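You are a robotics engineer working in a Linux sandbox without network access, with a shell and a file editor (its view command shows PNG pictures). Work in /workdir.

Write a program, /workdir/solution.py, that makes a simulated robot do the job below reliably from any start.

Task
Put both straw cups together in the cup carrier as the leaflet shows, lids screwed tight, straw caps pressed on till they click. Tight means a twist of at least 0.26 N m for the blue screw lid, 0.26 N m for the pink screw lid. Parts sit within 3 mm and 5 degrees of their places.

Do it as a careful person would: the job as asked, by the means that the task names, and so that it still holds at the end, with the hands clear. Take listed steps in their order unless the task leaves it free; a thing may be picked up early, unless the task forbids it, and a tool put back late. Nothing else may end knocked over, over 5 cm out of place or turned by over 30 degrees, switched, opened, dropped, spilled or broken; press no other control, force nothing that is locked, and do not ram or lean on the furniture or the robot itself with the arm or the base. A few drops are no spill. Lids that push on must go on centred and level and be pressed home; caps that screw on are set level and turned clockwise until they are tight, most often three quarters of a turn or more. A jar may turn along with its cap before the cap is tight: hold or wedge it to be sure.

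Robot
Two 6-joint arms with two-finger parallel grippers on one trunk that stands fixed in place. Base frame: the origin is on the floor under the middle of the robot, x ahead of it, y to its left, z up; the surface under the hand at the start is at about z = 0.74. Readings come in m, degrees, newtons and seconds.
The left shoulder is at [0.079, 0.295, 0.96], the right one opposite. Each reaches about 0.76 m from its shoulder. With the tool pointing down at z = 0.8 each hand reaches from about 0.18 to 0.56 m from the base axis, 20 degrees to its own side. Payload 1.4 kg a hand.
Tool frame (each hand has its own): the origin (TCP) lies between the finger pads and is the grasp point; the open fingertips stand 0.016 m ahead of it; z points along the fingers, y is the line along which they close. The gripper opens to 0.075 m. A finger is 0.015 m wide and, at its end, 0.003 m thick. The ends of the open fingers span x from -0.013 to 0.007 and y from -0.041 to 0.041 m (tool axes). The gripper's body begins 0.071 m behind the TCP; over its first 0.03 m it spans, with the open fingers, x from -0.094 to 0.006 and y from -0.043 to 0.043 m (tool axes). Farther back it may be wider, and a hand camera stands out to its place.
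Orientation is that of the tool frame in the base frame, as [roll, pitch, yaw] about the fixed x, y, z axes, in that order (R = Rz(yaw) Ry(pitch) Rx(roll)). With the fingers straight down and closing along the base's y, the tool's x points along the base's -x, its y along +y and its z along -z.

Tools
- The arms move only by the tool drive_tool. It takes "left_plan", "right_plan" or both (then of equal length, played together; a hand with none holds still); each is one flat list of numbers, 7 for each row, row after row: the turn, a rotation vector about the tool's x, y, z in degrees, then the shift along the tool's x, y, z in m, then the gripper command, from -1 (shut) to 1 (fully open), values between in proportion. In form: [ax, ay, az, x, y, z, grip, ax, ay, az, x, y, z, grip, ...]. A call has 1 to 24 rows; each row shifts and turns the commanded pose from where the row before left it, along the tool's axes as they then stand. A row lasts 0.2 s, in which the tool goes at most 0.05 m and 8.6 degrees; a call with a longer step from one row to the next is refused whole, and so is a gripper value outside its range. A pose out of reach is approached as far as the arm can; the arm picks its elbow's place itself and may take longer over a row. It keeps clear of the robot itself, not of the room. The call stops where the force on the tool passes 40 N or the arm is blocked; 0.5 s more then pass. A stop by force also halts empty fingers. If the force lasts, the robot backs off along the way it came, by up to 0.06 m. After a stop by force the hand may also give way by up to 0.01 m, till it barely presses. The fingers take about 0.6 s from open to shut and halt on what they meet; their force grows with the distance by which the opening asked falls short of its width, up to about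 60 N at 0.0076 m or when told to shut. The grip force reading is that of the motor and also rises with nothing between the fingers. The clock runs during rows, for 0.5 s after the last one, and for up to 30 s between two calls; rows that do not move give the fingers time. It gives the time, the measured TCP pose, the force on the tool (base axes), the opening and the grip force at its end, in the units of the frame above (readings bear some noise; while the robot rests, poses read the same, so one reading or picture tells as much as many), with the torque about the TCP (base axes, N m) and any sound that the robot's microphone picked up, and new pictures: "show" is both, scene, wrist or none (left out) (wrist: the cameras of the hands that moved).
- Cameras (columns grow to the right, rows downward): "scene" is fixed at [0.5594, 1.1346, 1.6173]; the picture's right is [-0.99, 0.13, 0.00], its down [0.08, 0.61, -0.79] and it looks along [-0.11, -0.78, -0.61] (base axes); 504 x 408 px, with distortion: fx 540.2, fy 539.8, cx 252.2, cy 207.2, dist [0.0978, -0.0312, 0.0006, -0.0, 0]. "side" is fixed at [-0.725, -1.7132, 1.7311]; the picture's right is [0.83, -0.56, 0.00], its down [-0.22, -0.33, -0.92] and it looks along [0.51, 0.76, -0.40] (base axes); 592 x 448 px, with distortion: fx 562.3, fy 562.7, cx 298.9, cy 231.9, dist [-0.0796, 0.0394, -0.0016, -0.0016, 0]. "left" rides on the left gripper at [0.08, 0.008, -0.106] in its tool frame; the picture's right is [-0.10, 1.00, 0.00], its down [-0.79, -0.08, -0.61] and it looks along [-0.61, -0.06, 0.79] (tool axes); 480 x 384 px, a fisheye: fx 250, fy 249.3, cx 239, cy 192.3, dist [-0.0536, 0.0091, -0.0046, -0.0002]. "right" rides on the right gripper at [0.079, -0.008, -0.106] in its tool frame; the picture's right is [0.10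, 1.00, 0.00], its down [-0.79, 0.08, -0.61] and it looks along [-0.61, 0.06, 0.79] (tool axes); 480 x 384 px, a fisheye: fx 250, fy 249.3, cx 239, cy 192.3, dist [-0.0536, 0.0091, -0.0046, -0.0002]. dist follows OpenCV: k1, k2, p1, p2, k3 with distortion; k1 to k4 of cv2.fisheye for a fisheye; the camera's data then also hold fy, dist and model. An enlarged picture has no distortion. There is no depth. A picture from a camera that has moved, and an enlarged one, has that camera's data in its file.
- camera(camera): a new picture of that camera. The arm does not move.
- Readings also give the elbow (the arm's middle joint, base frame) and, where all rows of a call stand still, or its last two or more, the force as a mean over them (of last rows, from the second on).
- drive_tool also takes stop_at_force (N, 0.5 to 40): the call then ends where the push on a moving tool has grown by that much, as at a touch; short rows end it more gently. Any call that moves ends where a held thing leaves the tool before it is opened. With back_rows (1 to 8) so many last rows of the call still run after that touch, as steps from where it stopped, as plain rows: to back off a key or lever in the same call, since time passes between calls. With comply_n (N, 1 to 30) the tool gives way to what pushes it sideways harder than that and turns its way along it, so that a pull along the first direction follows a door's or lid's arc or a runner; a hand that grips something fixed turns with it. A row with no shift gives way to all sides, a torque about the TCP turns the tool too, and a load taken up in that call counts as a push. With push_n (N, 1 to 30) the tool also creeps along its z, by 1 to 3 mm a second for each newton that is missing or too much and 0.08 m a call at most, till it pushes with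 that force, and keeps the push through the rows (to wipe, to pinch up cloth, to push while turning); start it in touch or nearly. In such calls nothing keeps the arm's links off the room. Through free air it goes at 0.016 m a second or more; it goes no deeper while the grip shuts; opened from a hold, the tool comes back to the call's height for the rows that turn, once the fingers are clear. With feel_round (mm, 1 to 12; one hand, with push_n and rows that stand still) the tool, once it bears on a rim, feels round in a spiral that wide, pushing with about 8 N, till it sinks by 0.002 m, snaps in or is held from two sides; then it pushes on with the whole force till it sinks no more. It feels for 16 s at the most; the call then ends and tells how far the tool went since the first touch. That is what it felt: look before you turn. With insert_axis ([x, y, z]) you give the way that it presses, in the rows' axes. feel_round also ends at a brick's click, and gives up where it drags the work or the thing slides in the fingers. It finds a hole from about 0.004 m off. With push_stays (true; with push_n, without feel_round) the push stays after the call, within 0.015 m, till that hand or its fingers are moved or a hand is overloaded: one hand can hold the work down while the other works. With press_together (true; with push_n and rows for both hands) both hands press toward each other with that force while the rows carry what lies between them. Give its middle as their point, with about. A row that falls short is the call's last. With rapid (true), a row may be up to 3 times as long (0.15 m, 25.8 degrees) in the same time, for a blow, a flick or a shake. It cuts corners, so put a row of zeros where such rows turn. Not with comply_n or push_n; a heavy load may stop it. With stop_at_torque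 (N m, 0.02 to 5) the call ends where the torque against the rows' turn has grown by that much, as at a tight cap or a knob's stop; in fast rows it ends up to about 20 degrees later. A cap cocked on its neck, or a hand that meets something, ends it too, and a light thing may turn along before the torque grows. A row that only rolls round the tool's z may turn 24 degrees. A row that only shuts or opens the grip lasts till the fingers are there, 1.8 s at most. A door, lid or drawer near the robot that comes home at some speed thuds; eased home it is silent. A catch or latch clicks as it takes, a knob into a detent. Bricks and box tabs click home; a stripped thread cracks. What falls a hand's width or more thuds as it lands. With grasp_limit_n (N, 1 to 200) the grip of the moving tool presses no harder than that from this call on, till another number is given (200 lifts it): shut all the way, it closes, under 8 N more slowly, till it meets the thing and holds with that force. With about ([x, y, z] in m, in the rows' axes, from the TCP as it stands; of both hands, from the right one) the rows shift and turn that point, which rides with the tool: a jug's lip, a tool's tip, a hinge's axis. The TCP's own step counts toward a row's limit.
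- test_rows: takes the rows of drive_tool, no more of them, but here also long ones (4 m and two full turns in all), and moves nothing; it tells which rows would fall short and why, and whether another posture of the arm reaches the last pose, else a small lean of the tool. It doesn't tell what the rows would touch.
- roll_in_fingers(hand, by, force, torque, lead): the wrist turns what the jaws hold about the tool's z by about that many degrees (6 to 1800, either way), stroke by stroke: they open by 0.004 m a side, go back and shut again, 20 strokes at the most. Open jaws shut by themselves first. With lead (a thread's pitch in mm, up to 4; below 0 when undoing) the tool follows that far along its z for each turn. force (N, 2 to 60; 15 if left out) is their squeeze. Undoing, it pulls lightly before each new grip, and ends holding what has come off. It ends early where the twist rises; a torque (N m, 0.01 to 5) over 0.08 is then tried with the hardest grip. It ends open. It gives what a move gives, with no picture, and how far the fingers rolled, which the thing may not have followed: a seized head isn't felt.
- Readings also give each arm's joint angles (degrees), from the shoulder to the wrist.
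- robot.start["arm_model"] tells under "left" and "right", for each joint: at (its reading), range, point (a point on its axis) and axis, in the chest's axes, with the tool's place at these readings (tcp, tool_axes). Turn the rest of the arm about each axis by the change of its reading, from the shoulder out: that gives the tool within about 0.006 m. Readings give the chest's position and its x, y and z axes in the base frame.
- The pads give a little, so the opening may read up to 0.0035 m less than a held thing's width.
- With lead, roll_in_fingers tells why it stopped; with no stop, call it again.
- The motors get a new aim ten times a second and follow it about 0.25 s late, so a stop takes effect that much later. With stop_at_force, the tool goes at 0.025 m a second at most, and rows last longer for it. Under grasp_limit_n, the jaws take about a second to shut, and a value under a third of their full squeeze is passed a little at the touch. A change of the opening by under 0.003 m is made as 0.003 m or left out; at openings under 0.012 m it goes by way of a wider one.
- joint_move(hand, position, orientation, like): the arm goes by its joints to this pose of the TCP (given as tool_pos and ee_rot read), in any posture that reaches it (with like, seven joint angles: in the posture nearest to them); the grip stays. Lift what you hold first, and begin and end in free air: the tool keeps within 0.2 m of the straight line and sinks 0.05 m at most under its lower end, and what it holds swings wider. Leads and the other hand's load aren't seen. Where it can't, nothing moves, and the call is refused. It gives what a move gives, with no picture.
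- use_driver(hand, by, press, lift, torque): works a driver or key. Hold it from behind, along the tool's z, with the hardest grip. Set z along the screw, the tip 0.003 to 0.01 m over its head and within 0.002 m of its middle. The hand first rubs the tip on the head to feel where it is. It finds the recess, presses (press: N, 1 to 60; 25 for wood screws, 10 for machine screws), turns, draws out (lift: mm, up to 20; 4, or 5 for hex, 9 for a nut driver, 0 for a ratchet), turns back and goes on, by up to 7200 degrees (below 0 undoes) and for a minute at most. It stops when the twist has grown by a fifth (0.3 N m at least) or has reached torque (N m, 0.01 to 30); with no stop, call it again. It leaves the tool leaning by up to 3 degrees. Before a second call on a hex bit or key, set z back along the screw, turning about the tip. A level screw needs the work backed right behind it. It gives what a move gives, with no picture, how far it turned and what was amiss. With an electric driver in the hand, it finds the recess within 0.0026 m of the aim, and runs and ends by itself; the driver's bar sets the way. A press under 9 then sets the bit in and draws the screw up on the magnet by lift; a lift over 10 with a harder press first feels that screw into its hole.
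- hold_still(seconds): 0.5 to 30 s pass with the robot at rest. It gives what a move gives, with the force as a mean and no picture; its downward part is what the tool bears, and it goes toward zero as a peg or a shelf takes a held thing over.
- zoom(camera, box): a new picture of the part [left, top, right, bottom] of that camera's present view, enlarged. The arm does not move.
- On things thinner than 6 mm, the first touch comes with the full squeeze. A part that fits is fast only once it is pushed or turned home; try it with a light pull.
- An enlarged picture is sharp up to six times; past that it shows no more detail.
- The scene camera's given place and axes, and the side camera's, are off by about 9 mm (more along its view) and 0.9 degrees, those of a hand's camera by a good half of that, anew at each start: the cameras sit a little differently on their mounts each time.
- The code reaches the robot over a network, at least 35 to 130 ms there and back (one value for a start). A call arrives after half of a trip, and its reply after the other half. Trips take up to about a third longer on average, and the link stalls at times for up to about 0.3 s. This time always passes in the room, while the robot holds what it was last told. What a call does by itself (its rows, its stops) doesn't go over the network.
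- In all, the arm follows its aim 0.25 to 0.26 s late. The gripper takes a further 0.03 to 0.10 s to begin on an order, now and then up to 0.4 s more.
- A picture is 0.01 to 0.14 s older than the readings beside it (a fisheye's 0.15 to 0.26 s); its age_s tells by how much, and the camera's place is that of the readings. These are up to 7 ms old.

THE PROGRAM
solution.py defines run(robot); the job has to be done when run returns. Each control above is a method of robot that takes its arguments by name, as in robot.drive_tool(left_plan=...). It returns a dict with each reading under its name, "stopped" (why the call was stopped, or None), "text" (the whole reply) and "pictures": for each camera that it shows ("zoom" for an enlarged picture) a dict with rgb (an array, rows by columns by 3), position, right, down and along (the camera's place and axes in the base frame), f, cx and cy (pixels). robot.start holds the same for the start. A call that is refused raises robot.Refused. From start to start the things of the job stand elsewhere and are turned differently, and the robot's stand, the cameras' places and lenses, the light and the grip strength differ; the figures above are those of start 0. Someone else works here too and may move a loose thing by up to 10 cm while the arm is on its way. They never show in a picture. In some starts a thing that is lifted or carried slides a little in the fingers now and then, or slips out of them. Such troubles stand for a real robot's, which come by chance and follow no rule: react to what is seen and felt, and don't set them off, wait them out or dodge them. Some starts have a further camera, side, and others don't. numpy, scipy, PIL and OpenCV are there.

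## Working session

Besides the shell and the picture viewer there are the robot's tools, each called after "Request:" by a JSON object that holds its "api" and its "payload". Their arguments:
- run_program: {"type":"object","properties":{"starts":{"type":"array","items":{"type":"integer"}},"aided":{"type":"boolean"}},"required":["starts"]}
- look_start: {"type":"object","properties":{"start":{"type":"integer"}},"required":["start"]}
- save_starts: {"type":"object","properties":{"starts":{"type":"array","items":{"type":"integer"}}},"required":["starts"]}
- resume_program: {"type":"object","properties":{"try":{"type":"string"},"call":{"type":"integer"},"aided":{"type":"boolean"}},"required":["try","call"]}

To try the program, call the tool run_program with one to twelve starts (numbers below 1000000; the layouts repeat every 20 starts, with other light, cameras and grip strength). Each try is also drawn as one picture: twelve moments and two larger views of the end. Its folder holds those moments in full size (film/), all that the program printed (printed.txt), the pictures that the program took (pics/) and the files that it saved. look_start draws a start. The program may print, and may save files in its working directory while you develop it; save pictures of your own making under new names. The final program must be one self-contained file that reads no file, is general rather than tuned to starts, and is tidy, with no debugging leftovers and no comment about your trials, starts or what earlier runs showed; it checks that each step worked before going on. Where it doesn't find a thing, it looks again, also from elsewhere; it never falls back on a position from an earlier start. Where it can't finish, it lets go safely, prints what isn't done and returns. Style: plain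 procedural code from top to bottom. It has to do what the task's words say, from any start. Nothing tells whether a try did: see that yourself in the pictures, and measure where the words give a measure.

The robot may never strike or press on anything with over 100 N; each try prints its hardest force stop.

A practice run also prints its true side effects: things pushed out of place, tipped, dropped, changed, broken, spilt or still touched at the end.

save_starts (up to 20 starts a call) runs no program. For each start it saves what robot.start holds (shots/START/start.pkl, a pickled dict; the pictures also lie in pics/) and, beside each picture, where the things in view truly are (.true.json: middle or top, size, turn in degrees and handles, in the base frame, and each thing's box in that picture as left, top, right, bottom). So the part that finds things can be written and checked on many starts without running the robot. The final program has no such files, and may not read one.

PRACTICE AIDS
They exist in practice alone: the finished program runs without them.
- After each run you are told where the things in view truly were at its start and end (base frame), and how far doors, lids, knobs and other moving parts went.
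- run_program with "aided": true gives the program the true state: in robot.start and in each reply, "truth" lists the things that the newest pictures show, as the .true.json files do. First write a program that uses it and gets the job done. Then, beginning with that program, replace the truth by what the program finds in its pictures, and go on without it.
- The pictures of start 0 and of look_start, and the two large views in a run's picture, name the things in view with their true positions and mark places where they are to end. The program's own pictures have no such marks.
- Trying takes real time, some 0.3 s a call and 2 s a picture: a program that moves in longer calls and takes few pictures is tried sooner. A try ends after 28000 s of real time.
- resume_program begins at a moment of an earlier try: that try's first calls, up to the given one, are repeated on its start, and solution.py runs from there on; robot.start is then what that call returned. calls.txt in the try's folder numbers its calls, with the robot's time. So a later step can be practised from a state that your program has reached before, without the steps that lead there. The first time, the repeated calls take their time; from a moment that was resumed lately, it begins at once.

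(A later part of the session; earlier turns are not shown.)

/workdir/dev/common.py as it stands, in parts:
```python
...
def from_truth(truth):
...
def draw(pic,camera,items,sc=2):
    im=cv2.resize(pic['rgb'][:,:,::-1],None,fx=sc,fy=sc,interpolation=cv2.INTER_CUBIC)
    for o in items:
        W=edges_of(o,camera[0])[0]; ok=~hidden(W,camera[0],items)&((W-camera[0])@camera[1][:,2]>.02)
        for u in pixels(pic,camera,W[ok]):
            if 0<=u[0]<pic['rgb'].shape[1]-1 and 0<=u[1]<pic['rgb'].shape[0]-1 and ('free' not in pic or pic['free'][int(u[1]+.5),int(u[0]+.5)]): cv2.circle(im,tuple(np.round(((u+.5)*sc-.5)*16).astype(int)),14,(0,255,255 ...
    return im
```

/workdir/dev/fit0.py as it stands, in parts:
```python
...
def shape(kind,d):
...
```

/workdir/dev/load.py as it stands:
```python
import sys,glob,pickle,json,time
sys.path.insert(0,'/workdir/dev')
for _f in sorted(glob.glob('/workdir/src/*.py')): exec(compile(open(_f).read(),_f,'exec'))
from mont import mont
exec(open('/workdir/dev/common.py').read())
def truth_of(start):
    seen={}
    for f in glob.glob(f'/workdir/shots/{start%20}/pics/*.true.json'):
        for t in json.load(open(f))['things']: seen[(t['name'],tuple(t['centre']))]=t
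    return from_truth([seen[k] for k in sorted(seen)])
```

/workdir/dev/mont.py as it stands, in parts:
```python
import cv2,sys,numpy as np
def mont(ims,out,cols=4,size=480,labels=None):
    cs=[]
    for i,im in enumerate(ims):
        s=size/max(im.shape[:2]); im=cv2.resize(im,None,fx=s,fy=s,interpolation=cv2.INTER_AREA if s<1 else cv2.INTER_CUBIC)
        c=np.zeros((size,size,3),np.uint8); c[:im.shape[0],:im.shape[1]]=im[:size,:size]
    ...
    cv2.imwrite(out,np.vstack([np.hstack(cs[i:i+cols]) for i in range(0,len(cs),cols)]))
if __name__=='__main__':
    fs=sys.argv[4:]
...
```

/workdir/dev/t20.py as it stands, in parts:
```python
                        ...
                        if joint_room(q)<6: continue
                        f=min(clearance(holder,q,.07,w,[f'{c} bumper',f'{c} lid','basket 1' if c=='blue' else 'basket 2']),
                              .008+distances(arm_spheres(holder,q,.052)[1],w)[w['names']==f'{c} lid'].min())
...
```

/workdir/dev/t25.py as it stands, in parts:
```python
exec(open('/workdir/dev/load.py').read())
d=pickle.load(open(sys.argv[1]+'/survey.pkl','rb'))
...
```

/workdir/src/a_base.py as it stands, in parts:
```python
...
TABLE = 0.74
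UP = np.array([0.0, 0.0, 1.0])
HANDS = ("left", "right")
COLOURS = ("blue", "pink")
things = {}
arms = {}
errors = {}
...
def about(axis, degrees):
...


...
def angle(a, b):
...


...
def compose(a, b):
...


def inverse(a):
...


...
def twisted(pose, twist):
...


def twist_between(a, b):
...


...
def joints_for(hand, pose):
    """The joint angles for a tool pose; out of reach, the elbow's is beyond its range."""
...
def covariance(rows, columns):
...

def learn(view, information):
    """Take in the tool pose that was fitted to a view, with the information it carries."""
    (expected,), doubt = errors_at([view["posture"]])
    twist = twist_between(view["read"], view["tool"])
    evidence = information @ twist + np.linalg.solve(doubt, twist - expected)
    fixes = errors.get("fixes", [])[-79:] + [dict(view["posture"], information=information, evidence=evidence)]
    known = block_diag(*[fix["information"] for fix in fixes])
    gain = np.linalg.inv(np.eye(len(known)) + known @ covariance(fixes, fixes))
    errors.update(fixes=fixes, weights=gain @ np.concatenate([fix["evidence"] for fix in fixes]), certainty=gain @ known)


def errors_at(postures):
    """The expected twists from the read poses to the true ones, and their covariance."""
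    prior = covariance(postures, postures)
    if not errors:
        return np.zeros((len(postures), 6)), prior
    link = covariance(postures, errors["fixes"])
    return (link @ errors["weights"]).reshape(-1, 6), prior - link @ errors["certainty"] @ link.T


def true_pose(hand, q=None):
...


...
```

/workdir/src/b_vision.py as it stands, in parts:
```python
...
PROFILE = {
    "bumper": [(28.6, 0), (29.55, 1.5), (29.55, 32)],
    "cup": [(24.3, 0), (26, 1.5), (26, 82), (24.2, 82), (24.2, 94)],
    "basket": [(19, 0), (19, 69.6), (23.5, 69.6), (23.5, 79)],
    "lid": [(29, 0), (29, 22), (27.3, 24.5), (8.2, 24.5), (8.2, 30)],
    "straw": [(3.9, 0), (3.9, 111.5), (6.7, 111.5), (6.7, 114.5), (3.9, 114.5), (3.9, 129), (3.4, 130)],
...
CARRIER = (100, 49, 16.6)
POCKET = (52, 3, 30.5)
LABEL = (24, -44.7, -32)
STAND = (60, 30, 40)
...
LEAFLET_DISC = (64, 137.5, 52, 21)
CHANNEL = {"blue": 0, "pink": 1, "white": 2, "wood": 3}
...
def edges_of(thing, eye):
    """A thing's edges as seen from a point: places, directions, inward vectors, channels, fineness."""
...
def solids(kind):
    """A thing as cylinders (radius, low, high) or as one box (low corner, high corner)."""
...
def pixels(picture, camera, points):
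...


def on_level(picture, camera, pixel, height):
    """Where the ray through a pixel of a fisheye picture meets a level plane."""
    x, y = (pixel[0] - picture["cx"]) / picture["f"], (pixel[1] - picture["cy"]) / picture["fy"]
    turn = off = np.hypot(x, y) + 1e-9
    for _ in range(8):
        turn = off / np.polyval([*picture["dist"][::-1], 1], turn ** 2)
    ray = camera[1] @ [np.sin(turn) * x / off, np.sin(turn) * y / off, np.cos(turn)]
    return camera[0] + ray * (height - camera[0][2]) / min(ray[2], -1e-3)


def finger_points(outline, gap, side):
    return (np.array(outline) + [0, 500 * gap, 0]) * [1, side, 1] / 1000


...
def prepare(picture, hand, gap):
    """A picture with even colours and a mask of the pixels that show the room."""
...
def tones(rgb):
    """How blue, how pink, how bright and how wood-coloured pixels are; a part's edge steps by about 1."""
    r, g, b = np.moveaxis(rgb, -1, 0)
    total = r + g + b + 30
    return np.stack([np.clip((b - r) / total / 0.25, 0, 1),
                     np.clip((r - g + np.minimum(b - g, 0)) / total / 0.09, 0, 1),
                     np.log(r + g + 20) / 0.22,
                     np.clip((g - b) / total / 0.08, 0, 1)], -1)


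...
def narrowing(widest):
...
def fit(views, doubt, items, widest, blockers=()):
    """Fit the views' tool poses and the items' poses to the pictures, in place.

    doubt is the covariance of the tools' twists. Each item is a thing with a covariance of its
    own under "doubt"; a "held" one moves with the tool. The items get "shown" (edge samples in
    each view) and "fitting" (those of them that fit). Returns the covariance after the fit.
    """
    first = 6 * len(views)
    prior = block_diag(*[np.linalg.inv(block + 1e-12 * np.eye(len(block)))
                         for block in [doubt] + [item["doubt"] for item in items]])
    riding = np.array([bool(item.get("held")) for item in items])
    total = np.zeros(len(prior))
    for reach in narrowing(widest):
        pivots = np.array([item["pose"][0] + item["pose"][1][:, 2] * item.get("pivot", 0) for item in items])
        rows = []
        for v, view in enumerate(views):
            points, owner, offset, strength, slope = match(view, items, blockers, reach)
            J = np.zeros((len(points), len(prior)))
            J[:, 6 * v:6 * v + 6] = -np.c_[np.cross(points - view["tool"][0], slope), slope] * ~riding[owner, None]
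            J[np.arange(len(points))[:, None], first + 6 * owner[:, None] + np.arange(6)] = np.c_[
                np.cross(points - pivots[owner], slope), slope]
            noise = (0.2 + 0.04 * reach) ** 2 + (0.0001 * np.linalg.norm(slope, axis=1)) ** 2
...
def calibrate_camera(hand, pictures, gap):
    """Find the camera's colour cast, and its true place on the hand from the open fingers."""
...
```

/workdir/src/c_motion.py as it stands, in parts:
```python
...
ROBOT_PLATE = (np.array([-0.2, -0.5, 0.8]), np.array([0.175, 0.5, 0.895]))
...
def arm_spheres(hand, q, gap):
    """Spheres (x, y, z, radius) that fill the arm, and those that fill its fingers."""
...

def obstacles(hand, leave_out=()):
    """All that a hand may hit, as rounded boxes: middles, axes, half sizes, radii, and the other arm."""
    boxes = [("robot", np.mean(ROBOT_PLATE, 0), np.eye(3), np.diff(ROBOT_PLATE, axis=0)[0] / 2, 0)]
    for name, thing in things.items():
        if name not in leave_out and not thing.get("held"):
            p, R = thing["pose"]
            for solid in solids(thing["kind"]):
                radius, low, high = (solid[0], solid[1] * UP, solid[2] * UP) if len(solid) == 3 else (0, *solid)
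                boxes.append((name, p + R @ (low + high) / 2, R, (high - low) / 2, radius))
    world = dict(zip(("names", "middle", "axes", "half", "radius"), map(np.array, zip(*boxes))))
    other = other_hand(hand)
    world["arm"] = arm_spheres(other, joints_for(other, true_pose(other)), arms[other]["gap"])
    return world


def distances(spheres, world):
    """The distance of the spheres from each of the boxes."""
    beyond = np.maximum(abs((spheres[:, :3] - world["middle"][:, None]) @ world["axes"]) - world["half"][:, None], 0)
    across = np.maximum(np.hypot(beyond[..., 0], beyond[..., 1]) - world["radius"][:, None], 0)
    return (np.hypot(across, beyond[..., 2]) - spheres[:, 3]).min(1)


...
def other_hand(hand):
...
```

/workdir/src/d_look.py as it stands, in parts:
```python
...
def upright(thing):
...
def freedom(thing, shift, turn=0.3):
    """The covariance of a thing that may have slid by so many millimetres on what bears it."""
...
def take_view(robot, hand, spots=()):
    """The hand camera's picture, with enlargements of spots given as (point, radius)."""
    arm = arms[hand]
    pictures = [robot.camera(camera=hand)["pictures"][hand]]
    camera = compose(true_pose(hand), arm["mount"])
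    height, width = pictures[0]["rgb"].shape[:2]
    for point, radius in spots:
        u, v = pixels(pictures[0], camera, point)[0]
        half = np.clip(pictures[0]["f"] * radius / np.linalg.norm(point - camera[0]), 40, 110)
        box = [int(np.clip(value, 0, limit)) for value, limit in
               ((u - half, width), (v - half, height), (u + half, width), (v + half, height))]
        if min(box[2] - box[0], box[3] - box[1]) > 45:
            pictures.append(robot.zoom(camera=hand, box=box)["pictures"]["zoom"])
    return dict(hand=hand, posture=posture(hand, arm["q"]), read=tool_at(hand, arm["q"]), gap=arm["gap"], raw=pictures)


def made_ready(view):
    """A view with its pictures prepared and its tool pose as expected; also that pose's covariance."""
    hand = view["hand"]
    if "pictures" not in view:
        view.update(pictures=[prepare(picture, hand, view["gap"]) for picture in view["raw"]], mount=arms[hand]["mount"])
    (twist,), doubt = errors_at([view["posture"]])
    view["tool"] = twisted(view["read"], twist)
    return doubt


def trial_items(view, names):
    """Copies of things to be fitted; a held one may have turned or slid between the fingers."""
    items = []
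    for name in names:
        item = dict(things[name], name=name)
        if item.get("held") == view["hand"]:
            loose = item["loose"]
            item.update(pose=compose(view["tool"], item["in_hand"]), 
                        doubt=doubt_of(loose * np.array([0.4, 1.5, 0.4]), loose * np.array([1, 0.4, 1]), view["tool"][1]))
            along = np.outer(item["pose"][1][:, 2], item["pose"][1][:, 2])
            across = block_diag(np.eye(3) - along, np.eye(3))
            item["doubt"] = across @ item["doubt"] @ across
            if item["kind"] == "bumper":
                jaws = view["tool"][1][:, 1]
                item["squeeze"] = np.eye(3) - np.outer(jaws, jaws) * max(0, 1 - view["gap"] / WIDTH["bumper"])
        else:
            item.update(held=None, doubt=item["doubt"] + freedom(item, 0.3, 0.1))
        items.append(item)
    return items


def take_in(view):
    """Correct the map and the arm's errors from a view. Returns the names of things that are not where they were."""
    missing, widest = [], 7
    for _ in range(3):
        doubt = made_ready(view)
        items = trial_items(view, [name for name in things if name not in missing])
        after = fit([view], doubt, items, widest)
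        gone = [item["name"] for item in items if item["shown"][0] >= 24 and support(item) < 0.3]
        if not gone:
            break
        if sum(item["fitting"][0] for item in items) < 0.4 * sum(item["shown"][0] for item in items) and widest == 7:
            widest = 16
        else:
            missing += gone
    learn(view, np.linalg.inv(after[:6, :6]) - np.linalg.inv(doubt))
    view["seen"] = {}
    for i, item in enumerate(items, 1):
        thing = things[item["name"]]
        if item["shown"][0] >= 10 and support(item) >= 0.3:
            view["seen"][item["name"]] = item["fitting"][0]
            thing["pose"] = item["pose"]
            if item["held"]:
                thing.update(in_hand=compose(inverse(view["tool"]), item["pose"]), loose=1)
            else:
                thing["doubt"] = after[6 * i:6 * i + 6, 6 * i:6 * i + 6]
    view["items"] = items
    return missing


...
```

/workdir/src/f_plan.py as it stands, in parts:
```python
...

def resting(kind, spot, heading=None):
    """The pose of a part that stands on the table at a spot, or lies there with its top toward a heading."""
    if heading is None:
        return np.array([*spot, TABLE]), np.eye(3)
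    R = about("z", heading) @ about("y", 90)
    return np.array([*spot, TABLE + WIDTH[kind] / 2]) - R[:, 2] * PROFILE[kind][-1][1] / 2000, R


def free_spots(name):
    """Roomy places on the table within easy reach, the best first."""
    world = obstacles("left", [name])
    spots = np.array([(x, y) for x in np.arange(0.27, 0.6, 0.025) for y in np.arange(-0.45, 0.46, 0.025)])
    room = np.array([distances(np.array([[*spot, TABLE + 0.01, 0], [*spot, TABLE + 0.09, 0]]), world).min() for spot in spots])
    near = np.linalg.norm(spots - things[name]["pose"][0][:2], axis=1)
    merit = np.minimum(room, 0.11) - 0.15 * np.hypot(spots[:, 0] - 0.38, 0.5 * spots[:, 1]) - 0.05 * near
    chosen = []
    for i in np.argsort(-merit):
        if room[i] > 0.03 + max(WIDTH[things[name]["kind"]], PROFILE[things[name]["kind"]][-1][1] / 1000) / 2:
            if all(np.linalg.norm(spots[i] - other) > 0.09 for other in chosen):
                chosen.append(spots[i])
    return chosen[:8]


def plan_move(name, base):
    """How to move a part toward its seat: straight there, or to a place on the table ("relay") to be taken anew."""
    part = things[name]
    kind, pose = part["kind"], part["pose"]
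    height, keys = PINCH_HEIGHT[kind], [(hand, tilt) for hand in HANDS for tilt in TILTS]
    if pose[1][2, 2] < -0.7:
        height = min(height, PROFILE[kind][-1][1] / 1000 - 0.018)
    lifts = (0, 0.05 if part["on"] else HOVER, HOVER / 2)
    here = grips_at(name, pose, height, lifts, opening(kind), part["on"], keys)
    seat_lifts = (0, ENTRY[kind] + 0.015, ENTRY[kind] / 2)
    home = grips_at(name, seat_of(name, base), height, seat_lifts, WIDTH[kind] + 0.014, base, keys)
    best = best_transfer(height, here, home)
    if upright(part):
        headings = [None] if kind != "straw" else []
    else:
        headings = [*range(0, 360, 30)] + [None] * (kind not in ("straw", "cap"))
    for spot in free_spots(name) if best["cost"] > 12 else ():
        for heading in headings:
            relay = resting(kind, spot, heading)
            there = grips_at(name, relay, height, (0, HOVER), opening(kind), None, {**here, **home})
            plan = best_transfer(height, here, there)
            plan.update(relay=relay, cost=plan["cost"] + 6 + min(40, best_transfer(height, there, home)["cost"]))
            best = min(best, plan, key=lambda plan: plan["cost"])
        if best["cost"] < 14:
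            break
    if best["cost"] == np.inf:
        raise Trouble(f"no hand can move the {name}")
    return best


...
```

```bash
cd /workdir && cat > dev/t26.py <<'EOF'
exec(open('/workdir/dev/load.py').read())
ims=[]
for s in range(20,40):
    d=pickle.load(open(glob.glob(f'runs/01[567]_start{s}/survey.pkl')[0],'rb'))
    v=d['views'][7]; im=v['raw'][0]['rgb'][::-1,::-1,::-1][140:].copy()
    im=cv2.resize(im,(400,203),interpolation=cv2.INTER_AREA); cv2.putText(im,str(s),(3,14),0,.5,(0,255,255),1); ims.append(im)
cv2.imwrite('v/s.jpg',np.vstack([np.hstack(ims[k:k+4]) for k in range(0,20,4)]))
EOF
python3 dev/t26.py
```

```text
(no output)
```

View /workdir/v/s.jpg

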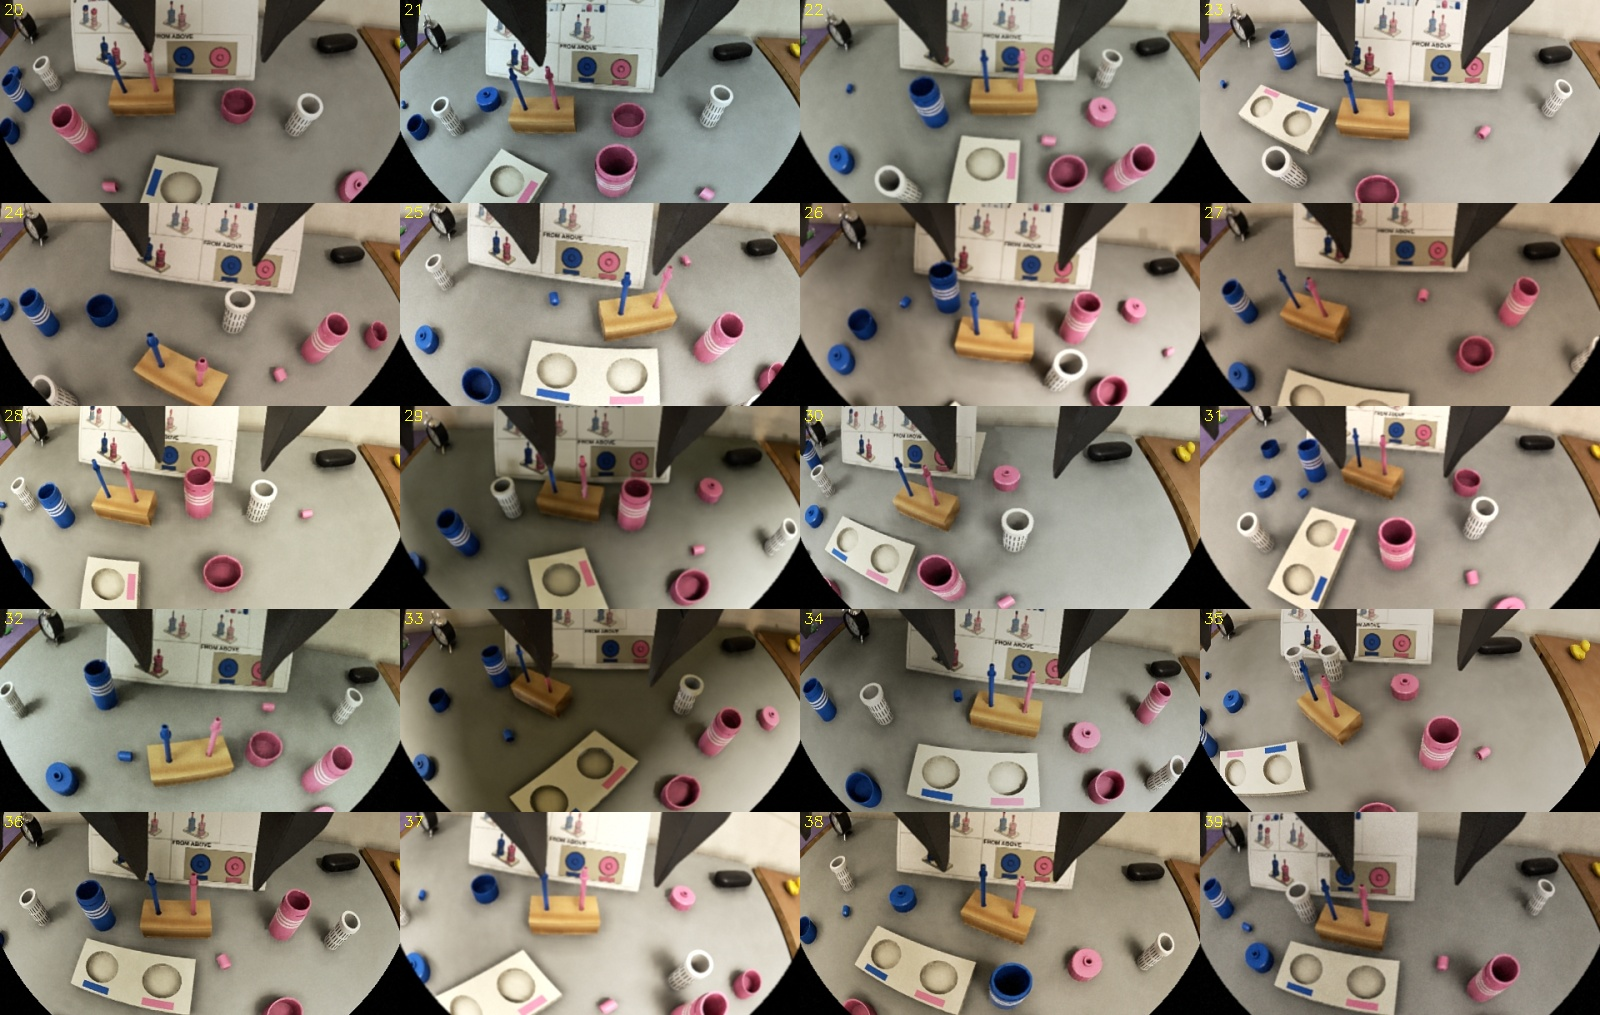

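```bash
cd /workdir && python3 - <<'EOF'
import re
p='src/a_base.py'; s=open(p).read()
old=s[s.index('def learn(view, information):'):s.index('def errors_at(postures):')]
new='''def learn(fixes):
    """Take in fixes: postures with the information on their twist, and that times the twist (evidence)."""
    fixes = (errors.get("fixes", []) + fixes)[-80:]
    known = block_diag(*[fix["information"] for fix in fixes])
    gain = np.linalg.inv(np.eye(len(known)) + known @ covariance(fixes, fixes))
    errors.update(fixes=fixes, weights=gain @ np.concatenate([fix["evidence"] for fix in fixes]), certainty=gain @ known)


'''
s=s.replace(old,new); open(p,'w').write(s)

p='src/b_vision.py'; s=open(p).read()
old=s[s.index('def on_level('):s.index('def finger_points(')]
new='''def on_level(picture, camera, at, height):
    """Where the rays through pixels of a fisheye picture meet a level plane."""
    x, y = (at[:, 0] - picture["cx"]) / picture["f"], (at[:, 1] - picture["cy"]) / picture["fy"]
    turn = off = np.hypot(x, y) + 1e-9
    for _ in range(5):
        turn = off / np.polyval([*picture["dist"][::-1], 1], turn ** 2)
    rays = np.c_[np.sin(turn) * x / off, np.sin(turn) * y / off, np.cos(turn)] @ camera[1].T
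    return camera[0] + rays * (height - camera[0][2]) / np.minimum(rays[:, 2:], -1e-3)


'''
s=s.replace(old,new)
s=s.replace('''    doubt is the covariance of the tools' twists. Each item''','''    doubt is the covariance of the tools about their "expected" poses. Each item''')
s=s.replace('''    total = np.zeros(len(prior))
    for reach in narrowing(widest):
        pivots''','''    total = np.r_[np.ravel([twist_between(view["expected"], view["tool"]) for view in views]), np.zeros(6 * len(items))]
    for reach in narrowing(widest):
        pivots''')
s=s.replace("np.clip((g - b) / total / 0.08, 0, 1)], -1)","np.clip(np.minimum(g - b, 1.6 * (r - g)) / total / 0.15, 0, 1.5)], -1)")
open(p,'w').write(s)

p='src/d_look.py'; s=open(p).read()
old=s[s.index('def made_ready(view):'):s.index('def trial_items(')]
new='''def made_ready(views):
    """Prepare the views' pictures and set their tool poses as expected. Returns those poses' covariance."""
    twists, doubt = errors_at([view["posture"] for view in views])
    for view, twist in zip(views, twists):
        if "pictures" not in view:
            view["pictures"] = [prepare(picture, view["hand"], view["gap"]) for picture in view["raw"]]
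        view["mount"] = arms[view["hand"]]["mount"]
        view["tool"] = view["expected"] = twisted(view["read"], twist)
    return doubt


def fix_from(view, doubt, after):
    """What the fit of a single view, with these covariances before and after, tells of the arm's error."""
    information = np.linalg.inv(after[:6, :6]) - np.linalg.inv(doubt)
    surprise = np.linalg.solve(doubt, twist_between(view["expected"], view["tool"]))
    return dict(view["posture"], information=information,
                evidence=information @ twist_between(view["read"], view["tool"]) + surprise)


'''
s=s.replace(old,new)
s=s.replace("doubt = made_ready(view)\n","doubt = made_ready([view])\n").replace("learn(view, np.linalg.inv(after[:6, :6]) - np.linalg.inv(doubt))","learn([fix_from(view, doubt, after)])")
open(p,'w').write(s)

p='src/f_plan.py'; s=open(p).read()
old=s[s.index('def resting('):s.index('def free_spots(')]
s=s.replace(old,''); s=s.replace('''    if upright(part):
        headings = [None] if kind != "straw" else []
    else:
        headings = [*range(0, 360, 30)] + [None] * (kind not in ("straw", "cap"))''','''    rests = [] if upright(part) else [(heading, 90) for heading in range(0, 360, 30)]
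    rests += [(0, 0)] * (kind not in ("straw", "cap"))''').replace("for heading in headings:\n            relay = resting(kind, spot, heading)","for heading, tip in rests:\n            relay = resting(kind, spot, heading, tip)")
open(p,'w').write(s)
EOF
cat > src/e_find.py <<'EOF'
# ---------------------------------------------------------------- finding things

WANTED = {"carrier": ("carrier", "white"), "stand": ("stand", "wood"), "leaflet": ("leaflet", "white"),
          **{f"{colour} {kind}": (kind, "white" if kind == "basket" else colour) for colour in COLOURS for kind in PROFILE}}
WORK_AREA = (np.array([0.17, -0.68]), np.array([0.86, 0.68]))
LYING_LEAN = {"basket": 3.7, "straw": 1.4}
LEAFLET_LEAN = 60
STRAW_HOLE = np.array([0.03, 0, 0.005])


def resting(kind, spot, heading=0, tip=0):
    """The pose of a round part on the table, tipped by 0, 90 or 180 degrees toward a heading."""
    radii, heights = np.transpose(PROFILE[kind]) / 1000
    R = about("z", heading) @ about("y", tip - (tip == 90) * LYING_LEAN.get(kind, 0))
    lowest = (heights * R[2, 2] - radii * np.hypot(*R[:2, 2])).min()
    return np.array([*(spot[:2] - R[:2, 2] * heights[-1] / 2), TABLE - lowest]), R


def middle(thing):
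    kind = thing["kind"]
    return thing["pose"][0] + thing["pose"][1][:, 2] * (PROFILE[kind][-1][1] / 2000 if kind in PROFILE else 0.008)


def patches(view, colour, height):
    """The patches of a colour as they would lie at a height: middle, area and heading of each."""
    picture, camera = view["pictures"][0], compose(view["tool"], view["mount"])
    if colour not in picture:
        tone = tones(picture["image"])[..., CHANNEL[colour]]
        if colour == "white":
            tone = cv2.morphologyEx(tone, cv2.MORPH_TOPHAT, np.ones((13, 13)))
        mask = cv2.morphologyEx(((tone > 0.6) & picture["free"]).view(np.uint8), cv2.MORPH_CLOSE, np.ones((5, 5)))
        outlines = cv2.findContours(mask, cv2.RETR_EXTERNAL, cv2.CHAIN_APPROX_NONE)[0]
        picture[colour] = [outline[:, 0] for outline in outlines if cv2.contourArea(outline) > 20]
    for outline in picture[colour]:
        points = on_level(picture, camera, outline, TABLE + height)[:, :2]
        m = cv2.moments(cv2.convexHull(1000 * points.astype(np.float32)))
        spot = np.array([m["m10"], m["m01"]]) / max(m["m00"], 1) / 1000
        slant = np.linalg.norm(spot - camera[0][:2]) / (camera[0][2] - TABLE - height)
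        if slant < 1.6 and (spot > WORK_AREA[0]).all() and (spot < WORK_AREA[1]).all():
            yield spot, m["m00"], np.degrees(np.arctan2(2 * m["mu11"], m["mu20"] - m["mu02"])) / 2, slant


def guesses(view, kind, colour, tips):
    """Poses that a thing may have, going by the patches of colour in a view."""
    if kind == "carrier":
        for label, side in zip(COLOURS, (-1, 1)):
            for spot, area, heading, _ in patches(view, label, CARRIER[2] / 1000):
                for R in (about("z", heading), about("z", heading + 180)) if 300 < area < 1000 else ():
                    yield np.r_[spot, TABLE] - R @ [side * POCKET[0] / 1000, np.mean(LABEL[1:]) / 1000, 0], R
    elif kind == "leaflet":
        R = about("z", -90) @ about("x", LEAFLET_LEAN)
        for label, across in zip(COLOURS, LEAFLET_DISC):
            disc = R @ [across / 1000, LEAFLET_DISC[2] / 1000, 0]
            for spot, area, _, _ in patches(view, label, disc[2]):
                if 1000 < area < 5000:
                    yield np.r_[spot - disc[:2], TABLE], R
    elif kind == "stand":
        for spot, area, heading, _ in patches(view, colour, STAND[2] / 2000):
            if 5000 < area < 18000:
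                yield np.r_[spot, TABLE], about("z", heading)
    else:
        width, length = 2 * max(PROFILE[kind])[0], PROFILE[kind][-1][1]
        for tip in tips:
            for spot, area, heading, slant in patches(view, colour, (width if tip == 90 else length) / 2000):
                if tip == 90 and 0.4 < area / (width * length * np.hypot(1, slant)) < 1.7:
                    for turn in range(0, 360, 180 if length > 1.5 * width else 60):
                        yield resting(kind, spot, heading + turn, tip)
                elif tip != 90 and kind != "straw" and 0.45 < area / (0.79 * width ** 2 + width * length * slant) < 1.5:
                    yield resting(kind, spot, 0, tip)
        if kind == "straw" and "stand" in things:
            for side in (-1, 1):
                yield compose(things["stand"]["pose"], (STRAW_HOLE * [side, 1, 1], np.eye(3)))[0], np.eye(3)


def overlaps(item):
    """Whether an item stands where a known thing does."""
    spot = np.r_[middle(item), 0.004][None]
    return any(distances(spot, boxes_of({name: thing})).min() < 0 for name, thing in things.items()
               if not thing.get("held") and (item["kind"], name) != ("straw", "stand"))


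def search(views, kind, colour, tips=(0,)):
    """Fit a thing wherever the views suggest it. Returns the fitted items that hold up."""
    tried, found = [], []
    made_ready(views)
    for pose in [pose for view in views for pose in guesses(view, kind, colour, tips)]:
        item = dict(kind=kind, colour=colour, pose=pose, on="stand" if kind == "straw" and pose[1][2, 2] > 0.7 else None)
        axis = 2 if kind in PROFILE else 0
        if overlaps(item) or any(np.linalg.norm(pose[0] - p) < 0.012 and angle(pose[1][:, axis], R[:, axis]) < 25
                                 for p, R in tried):
            continue
        near = sorted(views, key=lambda view: -in_sight(view, item))[:5]
        item.update(doubt=freedom(item, 1.5 if item["on"] else 12, 20), pivot=PROFILE[kind][-1][1] / 2000 if axis else 0)
        near = [dict(view) for view in near]
        fit(near, made_ready(near), [item], 5 if item["on"] else 12, list(things.values()))
        tried += [pose, item["pose"]]
        if item["fitting"].sum() >= 20 and not overlaps(item):
            found.append(dict(item, pivot=0, views=near))
    return found


def in_sight(view, thing):
    """A measure of how well a view shows a thing."""
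    camera, picture = compose(view["tool"], view["mount"]), view["pictures"][0]
    points = edges_of(thing, camera[0])[0][::4]
    u, v = np.clip(pixels(picture, camera, points), 0, np.array(picture["free"].shape[::-1]) - 1).astype(int).T
    return picture["free"][v, u].mean() / np.linalg.norm(middle(thing) - camera[0])


def merit(item):
    return item["fitting"].sum() / (item["shown"].sum() + 25)


def anchor(views):
    """Find the carrier with each hand, which ties both to one map. Returns whether that worked."""
    best = []
    for hand in HANDS:
        found = [item for view in views if view["hand"] == hand for item in search([view], *WANTED["carrier"])]
        best.append(max(found, key=merit, default=None))
        if best[-1] is None or merit(best[-1]) < 0.5:
            return False
    things["carrier"] = dict(kind="carrier", colour="white", pose=best[0]["pose"], on=None, doubt=freedom(best[0], 0.1, 0.1))
    for item in best:
        view = item["views"][0]
        tool = compose(things["carrier"]["pose"], compose(inverse(item["pose"]), view["tool"]))
        doubt = made_ready([view])
        view["tool"] = tool
        learn([fix_from(view, doubt, fit([view], doubt, [dict(things["carrier"])], 5))])
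    return True


def refit(views, widest):
    """Fit all things and views together, and learn the arms' errors anew from that."""
    made_ready(views)
    for view in views:
        view["expected"] = view["read"]
    postures = [view["posture"] for view in views]
    items = [dict(thing, doubt=freedom(thing, 40, 10)) for thing in things.values()]
    doubt = covariance(postures, postures)
    information = np.linalg.inv(fit(views, doubt, items, widest))
    information[:len(doubt), :len(doubt)] -= np.linalg.inv(doubt + 1e-12 * np.eye(len(doubt)))
    blocks = [information[i:i + 6, i:i + 6] for i in range(0, len(information), 6)]
    errors.clear()
    learn([dict(view["posture"], information=block, evidence=block @ twist_between(view["read"], view["tool"]))
           for view, block in zip(views, blocks)])
    for thing, item, block in zip(things.values(), items, blocks[len(views):]):
        thing.update(pose=item["pose"], doubt=np.linalg.inv(block) + freedom(thing, 1, 0.5))


def identify(views, names, tips=None):
    """Put into the map those of the named things that the views show, the surest first."""
    found = []
    for kind, colour in sorted({WANTED[name] for name in names}):
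        found += search(views, kind, colour, tips or ((90,) if kind == "cap" else (0,)))
    for item in sorted(found, key=merit, reverse=True):
        name = next((name for name in names if name not in things and WANTED[name] == (item["kind"], item["colour"])), None)
        trace("   cand", item["kind"], item["colour"], item["pose"][0], round(merit(item), 2), item["shown"], name)
        if name and merit(item) > 0.45 and not overlaps(item):
            things[name] = dict({key: item[key] for key in ("kind", "colour", "pose", "on")}, doubt=freedom(item, 3, 5))


EOF
python3 - <<'EOF'
p='/workdir/src/c_motion.py'; s=open(p).read()
old=s[s.index('def obstacles('):s.index('def distances(')]
new='''def boxes_of(named, boxes=()):
    """Things as rounded boxes: names, middles, axes, half sizes and radii."""
    boxes = list(boxes)
    for name, thing in named.items():
        p, R = thing["pose"]
        for solid in solids(thing["kind"]):
            radius, low, high = (solid[0], solid[1] * UP, solid[2] * UP) if len(solid) == 3 else (0, *solid)
            boxes.append((name, p + R @ (low + high) / 2, R, (high - low) / 2, radius))
    return dict(zip(("names", "middle", "axes", "half", "radius"), map(np.array, zip(*boxes))))


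def obstacles(hand, leave_out=()):
    """All that a hand may hit: the robot's plate, the things and the other arm."""
    plate = ("robot", np.mean(ROBOT_PLATE, 0), np.eye(3), np.diff(ROBOT_PLATE, axis=0)[0] / 2, 0)
    world = boxes_of({name: thing for name, thing in things.items() if name not in leave_out and not thing.get("held")}, [plate])
    other = other_hand(hand)
    world["arm"] = arm_spheres(other, joints_for(other, true_pose(other)), arms[other]["gap"])
    return world


'''
open(p,'w').write(s.replace(old,new))
EOF
cat > dev/t27.py <<'EOF'
exec(open('/workdir/dev/load.py').read())
V='-v' in sys.argv
def trace(*a):
    if V: print(*a)
def load_survey(s):
    d=pickle.load(open(glob.glob(f'/workdir/runs/01[567]_start{s}/survey.pkl')[0],'rb'))
    errors.clear(); things.clear(); arms.update(d['arms'])
    for h in HANDS: calibrate_camera(h,[v['raw'][0] for v in d['views'] if v['hand']==h],.075)
    return d['views'],from_truth(sorted(d['truth'],key=lambda t:-t['centre'][1]))
def report(T):
    ren={'basket 1':'blue basket','basket 2':'pink basket'}; T={ren.get(k,k):v for k,v in T.items()}
    if 'blue basket' in things and 'pink basket' in things and things['blue basket']['pose'][0][1]<things['pink basket']['pose'][0][1]: things['blue basket'],things['pink basket']=things['pink basket'],things['blue basket']
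    ks=[k for k in things if k in T and k!='leaflet']; A=np.array([middle(things[k])[:2] for k in ks]); B=np.array([middle(T[k])[:2] for k in ks])
    w=np.ones(len(A))
    for _ in range(4):
        a,b=np.average(A,0,w),np.average(B,0,w); H=((A-a)*w[:,None]).T@(B-b); th=np.arctan2(H[0,1]-H[1,0],H[0,0]+H[1,1]); R=about('z',np.degrees(th))[:2,:2]
        e=np.linalg.norm((A-a)@R.T+b-B,axis=1)*1000; w=1/(1+(e/3)**2)
    out=f"off {1000*(b-a)} {np.degrees(th):.1f} med {np.median(e):.1f} "+' '.join(f'{k}:{x:.0f}' for k,x in zip(ks,e) if x>2.5)
    out+=' caps '+' '.join(f"{angle(things[k]['pose'][1][:,2],T[k]['pose'][1][:,2]):.0f}" for k in ks if 'cap' in k)
    if 'leaflet' in things: out+=f" leaf {things['leaflet']['pose'][0][:2]}"+(f" {1000*((things['leaflet']['pose'][0][:2]-a)@R.T+b-T['leaflet']['pose'][0][:2])}" if 'leaflet' in T else '')
    return out+(f" MISSING {[k for k in WANTED if k not in things]}" if len(things)<len(WANTED) else '')
if __name__=='__main__':
  for s in [int(a) for a in sys.argv[1:] if a.isdigit()]:
    views,T=load_survey(s); t0=time.process_time()
    if not anchor(views): print(s,'NO ANCHOR'); continue
    t1=time.process_time(); refit(views,12)
    for kinds in (('leaflet','stand','cup','bumper','lid'),('leaflet','stand','cup','bumper','lid','basket','straw','cap')):
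        identify(views,[n for n in WANTED if n not in things and WANTED[n][0] in kinds]); refit(views,7)
    print(s,f'{t1-t0:.1f}s {time.process_time()-t1:.1f}s',report(T),flush=True)
    if V:
        ims=[draw(v['pictures'][0],compose(v['tool'],v['mount']),list(things.values()),1)[::-1,::-1][140:] for v in views]
        ims+=[ims[0]*0]*(-len(ims)%3)
        cv2.imwrite('/workdir/v/s.jpg',np.vstack([np.hstack(ims[k:k+3]) for k in range(0,len(ims),3)]))
EOF
export OMP_NUM_THREADS=1 OPENBLAS_NUM_THREADS=1; python3 dev/t27.py 22 -v
```

```text
   cand bumper pink [ 0.45 -0.24  0.74] 0.84 [146 146 146 146 112] pink bumper
   cand leaflet white [ 0.68 -0.08  0.74] 0.77 [218 218 179 188 218] leaflet
   cand stand wood [ 0.61 -0.13  0.74] 0.73 [60 45 45 60 45] stand
   cand stand wood [ 0.61 -0.13  0.74] 0.73 [60 45 45 60 45] None
   cand lid blue [0.4  0.17 0.74] 0.73 [127 128 114 125 120] blue lid
   cand bumper blue [ 0.26 -0.05  0.74] 0.71 [146 145 146 146 146] blue bumper
   cand lid pink [ 0.58 -0.32  0.74] 0.66 [122 125 126 126 126] pink lid
   cand cup pink [ 0.43 -0.33  0.74] 0.62 [108 187 222 217 229] pink cup
   cand cup pink [ 0.43 -0.33  0.74] 0.62 [187 108 217 222 229] None
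   cand cup blue [ 0.56 -0.    0.74] 0.53 [228 226 226 229 231] blue cup
   cand cup blue [ 0.56 -0.    0.74] 0.52 [228 226 231 229 226] None
   cand bumper blue [0.4  0.17 0.74] 0.48 [146 146 131 146 146] None
   cand stand wood [0.34 0.56 0.74] 0.45 [45 43 35 15  0] None
   cand lid blue [ 0.26 -0.05  0.74] 0.42 [128 124 121 128 121] None
   cand lid pink [ 0.45 -0.23  0.74] 0.31 [128 127 127 123 111] None
   cand bumper pink [ 0.72 -0.22  0.74] 0.29 [ 88  88 145 145 145] None
   cand bumper pink [ 0.58 -0.32  0.74] 0.28 [146 146 145 145 145] None
   cand bumper pink [ 0.72 -0.22  0.74] 0.25 [146 145 145 114  86] None
   cand bumper blue [ 0.73 -0.15  0.74] 0.24 [145 146 145 145 144] None
   cand bumper blue [ 0.57 -0.    0.74] 0.24 [146 146 146 146 145] None
   cand lid pink [ 0.72 -0.21  0.74] 0.24 [104 103 126 126 126] None
   cand lid blue [ 0.57 -0.    0.74] 0.23 [124 125 125 127 126] None
   cand lid pink [ 0.75 -0.22  0.74] 0.22 [125 125 101 126  80] None
   cand bumper pink [ 0.71 -0.14  0.74] 0.21 [146 145 145 145 145] None
   cand bumper pink [ 0.71 -0.14  0.74] 0.21 [145 145 146 145 145] None
   cand bumper pink [ 0.71 -0.14  0.74] 0.2 [145 145 146 145 145] None
   cand lid blue [ 0.74 -0.15  0.74] 0.2 [127 125 126 126 125] None
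   cand cup blue [0.4  0.17 0.74] 0.2 [212 207 144 228 171] None
   cand lid blue [ 0.74 -0.13  0.74] 0.19 [125 126 126 126 127] None
   cand cup blue [0.4  0.17 0.74] 0.18 [211 206 228 153 235] None
   cand cup pink [ 0.45 -0.23  0.74] 0.17 [210 212 217 221 174] None
   cand cup pink [ 0.45 -0.23  0.74] 0.17 [210 211 217 221 175] None
   cand bumper pink [ 0.44 -0.32  0.74] 0.17 [146 146  98 145 108] None
   cand cup pink [ 0.45 -0.23  0.74] 0.16 [210 212 217 221 174] None
   cand leaflet white [0.57 0.02 0.74] 0.16 [218 218 218 218 213] None
   cand cup pink [ 0.57 -0.32  0.74] 0.15 [222 229 228 228 115] None
   cand cup pink [ 0.57 -0.32  0.74] 0.15 [223 229 228 161 228] None
   cand lid blue [ 0.74 -0.15  0.74] 0.15 [127 125 114 126 126] None
   cand bumper blue [0.61 0.03 0.74] 0.15 [145 134 126 144 145] None
   cand cup blue [ 0.26 -0.06  0.74] 0.14 [229 217 167 211 217] None
   cand bumper blue [ 0.62 -0.04  0.74] 0.13 [145 146 145 145 144] None
   cand cup blue [ 0.26 -0.06  0.74] 0.13 [229 167 212 217 216] None
   cand leaflet white [0.57 0.05 0.74] 0.12 [218 218 218 218 218] None
   cand leaflet white [0.58 0.07 0.74] 0.12 [213 218 218 210 218] None
   cand bumper pink [ 0.47 -0.37  0.74] 0.12 [146 146 146 146  96] None
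   cand lid pink [ 0.72 -0.14  0.74] 0.12 [126 127 125 127 127] None
   cand lid blue [ 0.63 -0.06  0.74] 0.11 [125 125 126 126 126] None
   cand bumper pink [ 0.48 -0.31  0.74] 0.11 [146 146 146 145 144] None
   cand leaflet white [ 0.4  -0.2   0.74] 0.11 [218 202 209 218 171] None
   cand leaflet white [0.55 0.07 0.74] 0.11 [208 208 208 208 193] None
   cand leaflet white [0.64 0.15 0.74] 0.1 [218 218 160 218 176] None
   cand lid blue [ 0.65 -0.01  0.74] 0.1 [126 107 127 107 125] None
   cand leaflet white [ 0.64 -0.04  0.74] 0.1 [218 218 218 218 209] None
   cand leaflet white [0.65 0.02 0.74] 0.1 [216 218 202 218 218] None
   cand leaflet white [0.65 0.02 0.74] 0.1 [202 215 218 218 218] None
   cand leaflet white [0.55 0.07 0.74] 0.1 [208 208 193 208 208] None
   cand lid pink [ 0.74 -0.14  0.74] 0.09 [128 127 126 126 125] None
   cand leaflet white [ 0.41 -0.18  0.74] 0.09 [208 198 211 218 182] None
   cand leaflet white [0.54 0.08 0.74] 0.09 [208 208 194 208 208] None
   cand lid pink [ 0.48 -0.38  0.74] 0.09 [128 122 125 125 103] None
   cand leaflet white [0.37 0.24 0.74] 0.09 [218 218 218 145 188] None
   cand lid pink [ 0.46 -0.31  0.74] 0.09 [125 120 122 124 126] None
   cand leaflet white [0.37 0.22 0.74] 0.09 [218 218 218 188 191] None
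   cand leaflet white [ 0.44 -0.05  0.74] 0.08 [193 192 193 175 193] None
   cand leaflet white [0.5  0.02 0.74] 0.08 [192 192 176 191 192] None
   cand leaflet white [ 0.43 -0.18  0.74] 0.08 [218 214 184 197 218] None
   cand leaflet white [ 0.52 -0.18  0.74] 0.08 [218 218 218 218 165] None
   cand leaflet white [ 0.64 -0.02  0.74] 0.08 [218 215 218 218 218] None
   cand lid pink [ 0.7  -0.08  0.74] 0.08 [125 125 125 126 125] None
   cand leaflet white [ 0.44 -0.2   0.74] 0.08 [216 209 188 198 191] None
   cand leaflet white [0.53 0.04 0.74] 0.07 [197 197 196 197 151] None
   cand leaflet white [0.22 0.   0.74] 0.07 [218 218 114   0   0] None
   cand leaflet white [0.22 0.   0.74] 0.07 [218 218 113   0   0] None
   cand leaflet white [ 0.22 -0.02  0.74] 0.07 [218 218 155   0   0] None
   cand leaflet white [ 0.52 -0.19  0.74] 0.07 [218 218 218 213 160] None
   cand lid blue [0.61 0.03 0.74] 0.06 [126 124 120 125 127] None
   cand leaflet white [0.36 0.2  0.74] 0.06 [218 218 206 218 213] None
   cand leaflet white [0.36 0.2  0.74] 0.06 [218 206 218 218 213] None
   cand lid pink [ 0.75 -0.13  0.74] 0.05 [125 126 125 126 128] None
   cand leaflet white [0.61 0.71 0.74] 0.05 [218 218 218 218  60] None
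   cand leaflet white [0.34 0.71 0.74] 0.04 [218 166 126   0   0] None
   cand basket white [0.4  0.01 0.74] 0.92 [135 145 147 147 154] blue basket
   cand basket white [0.4  0.01 0.74] 0.92 [145 147 135 147 154] pink basket
   cand basket white [0.4  0.01 0.74] 0.86 [145 135 147 154 147] pink basket
   cand straw blue [ 0.61 -0.1   0.74] 0.82 [83 84 84 84 84] blue straw
   cand straw pink [ 0.61 -0.16  0.74] 0.78 [83 83 83 83 83] pink straw
   cand cap blue [0.6  0.26 0.75] 0.74 [42 42 42 41 42] blue cap
   cand cap blue [0.6  0.26 0.75] 0.74 [42 42 42 42 42] None
   cand cap blue [0.6  0.26 0.75] 0.73 [42 42 42 42 42] None
   cand basket white [ 0.67 -0.35  0.74] 0.73 [153 156 156 158 158] pink basket
   cand basket white [ 0.67 -0.35  0.74] 0.73 [153 156 156 158 158] None
   cand cap blue [0.58 0.25 0.75] 0.66 [62 60 62 62 65] None
   cand cap blue [0.58 0.25 0.75] 0.65 [62 60 62 65 62] None
   cand cap blue [0.58 0.25 0.75] 0.64 [62 60 62 65 62] None
   cand cap blue [0.58 0.25 0.75] 0.64 [62 60 62 65 62] None
   cand cap pink [ 0.52 -0.22  0.75] 0.5 [58 42 60 29 42] pink cap
   cand cap pink [ 0.52 -0.22  0.75] 0.49 [58 42 60 29 42] None
   cand cap pink [ 0.52 -0.2   0.75] 0.43 [42 29 42 42 64] None
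   cand cap blue [0.59 0.26 0.75] 0.41 [59 60 42 42 42] None
   cand cap pink [ 0.52 -0.2   0.75] 0.36 [42 42 42 42 60] None
   cand cap pink [ 0.51 -0.21  0.75] 0.36 [61 60 59 62 62] None
   cand cap blue [0.59 0.25 0.75] 0.36 [42 42 42 28 59] None
   cand cap pink [ 0.51 -0.21  0.75] 0.33 [61 59 59 62 58] None
   cand cap pink [ 0.53 -0.22  0.75] 0.27 [42 42 39 42 42] None
   cand basket white [0.39 0.05 0.74] 0.16 [136 151 122 149 141] None
   cand basket white [ 0.44 -0.22  0.74] 0.16 [120 121 119 128 128] None
   cand basket white [ 0.65 -0.1   0.74] 0.15 [117 117 119 123 116] None
   cand basket white [ 0.46 -0.22  0.74] 0.14 [102 115 106 110  94] None
   cand basket white [ 0.34 -0.08  0.74] 0.13 [118  98 114 120 118] None
   cand basket white [ 0.45 -0.23  0.74] 0.13 [100  98 104 108  80] None
   cand basket white [ 0.66 -0.21  0.74] 0.13 [144 156 147 130 134] None
   cand basket white [ 0.48 -0.11  0.74] 0.13 [108 112 118 122 122] None
   cand cap blue [0.6  0.01 0.75] 0.13 [ 6 60 58 33 29] None
   cand basket white [0.68 0.03 0.74] 0.12 [148 148 146 102  69] None
   cand basket white [ 0.47 -0.14  0.74] 0.11 [110 122 122 124 124] None
   cand basket white [ 0.34 -0.11  0.74] 0.11 [116  94 112 120 122] None
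   cand basket white [ 0.63 -0.21  0.74] 0.1 [154 154 151 120 156] None
   cand basket white [ 0.56 -0.32  0.74] 0.09 [135 138 141 142 139] None
   cand basket white [ 0.25 -0.03  0.74] 0.09 [114  94 136 134 110] None
   cand basket white [ 0.25 -0.07  0.74] 0.08 [137 131 108  98  95] None
   cand straw blue [ 0.61 -0.15  0.75] 0.06 [86 85 86 85 86] None
22 1.2s 15.9s off [ 4.27 -6.35] -1.2 med 0.6  caps 178 3 leaf [ 0.68 -0.07] [-1.61  0.4 ]/workdir/src/e_find.py:107: RuntimeWarning: Mean of empty slice.
  return picture["free"][v, u].mean() / np.linalg.norm(middle(thing) - camera[0])
numpy/_core/_methods.py:144: RuntimeWarning: invalid value encountered in scalar divide
  ret = ret.dtype.type(ret / rcount)
```

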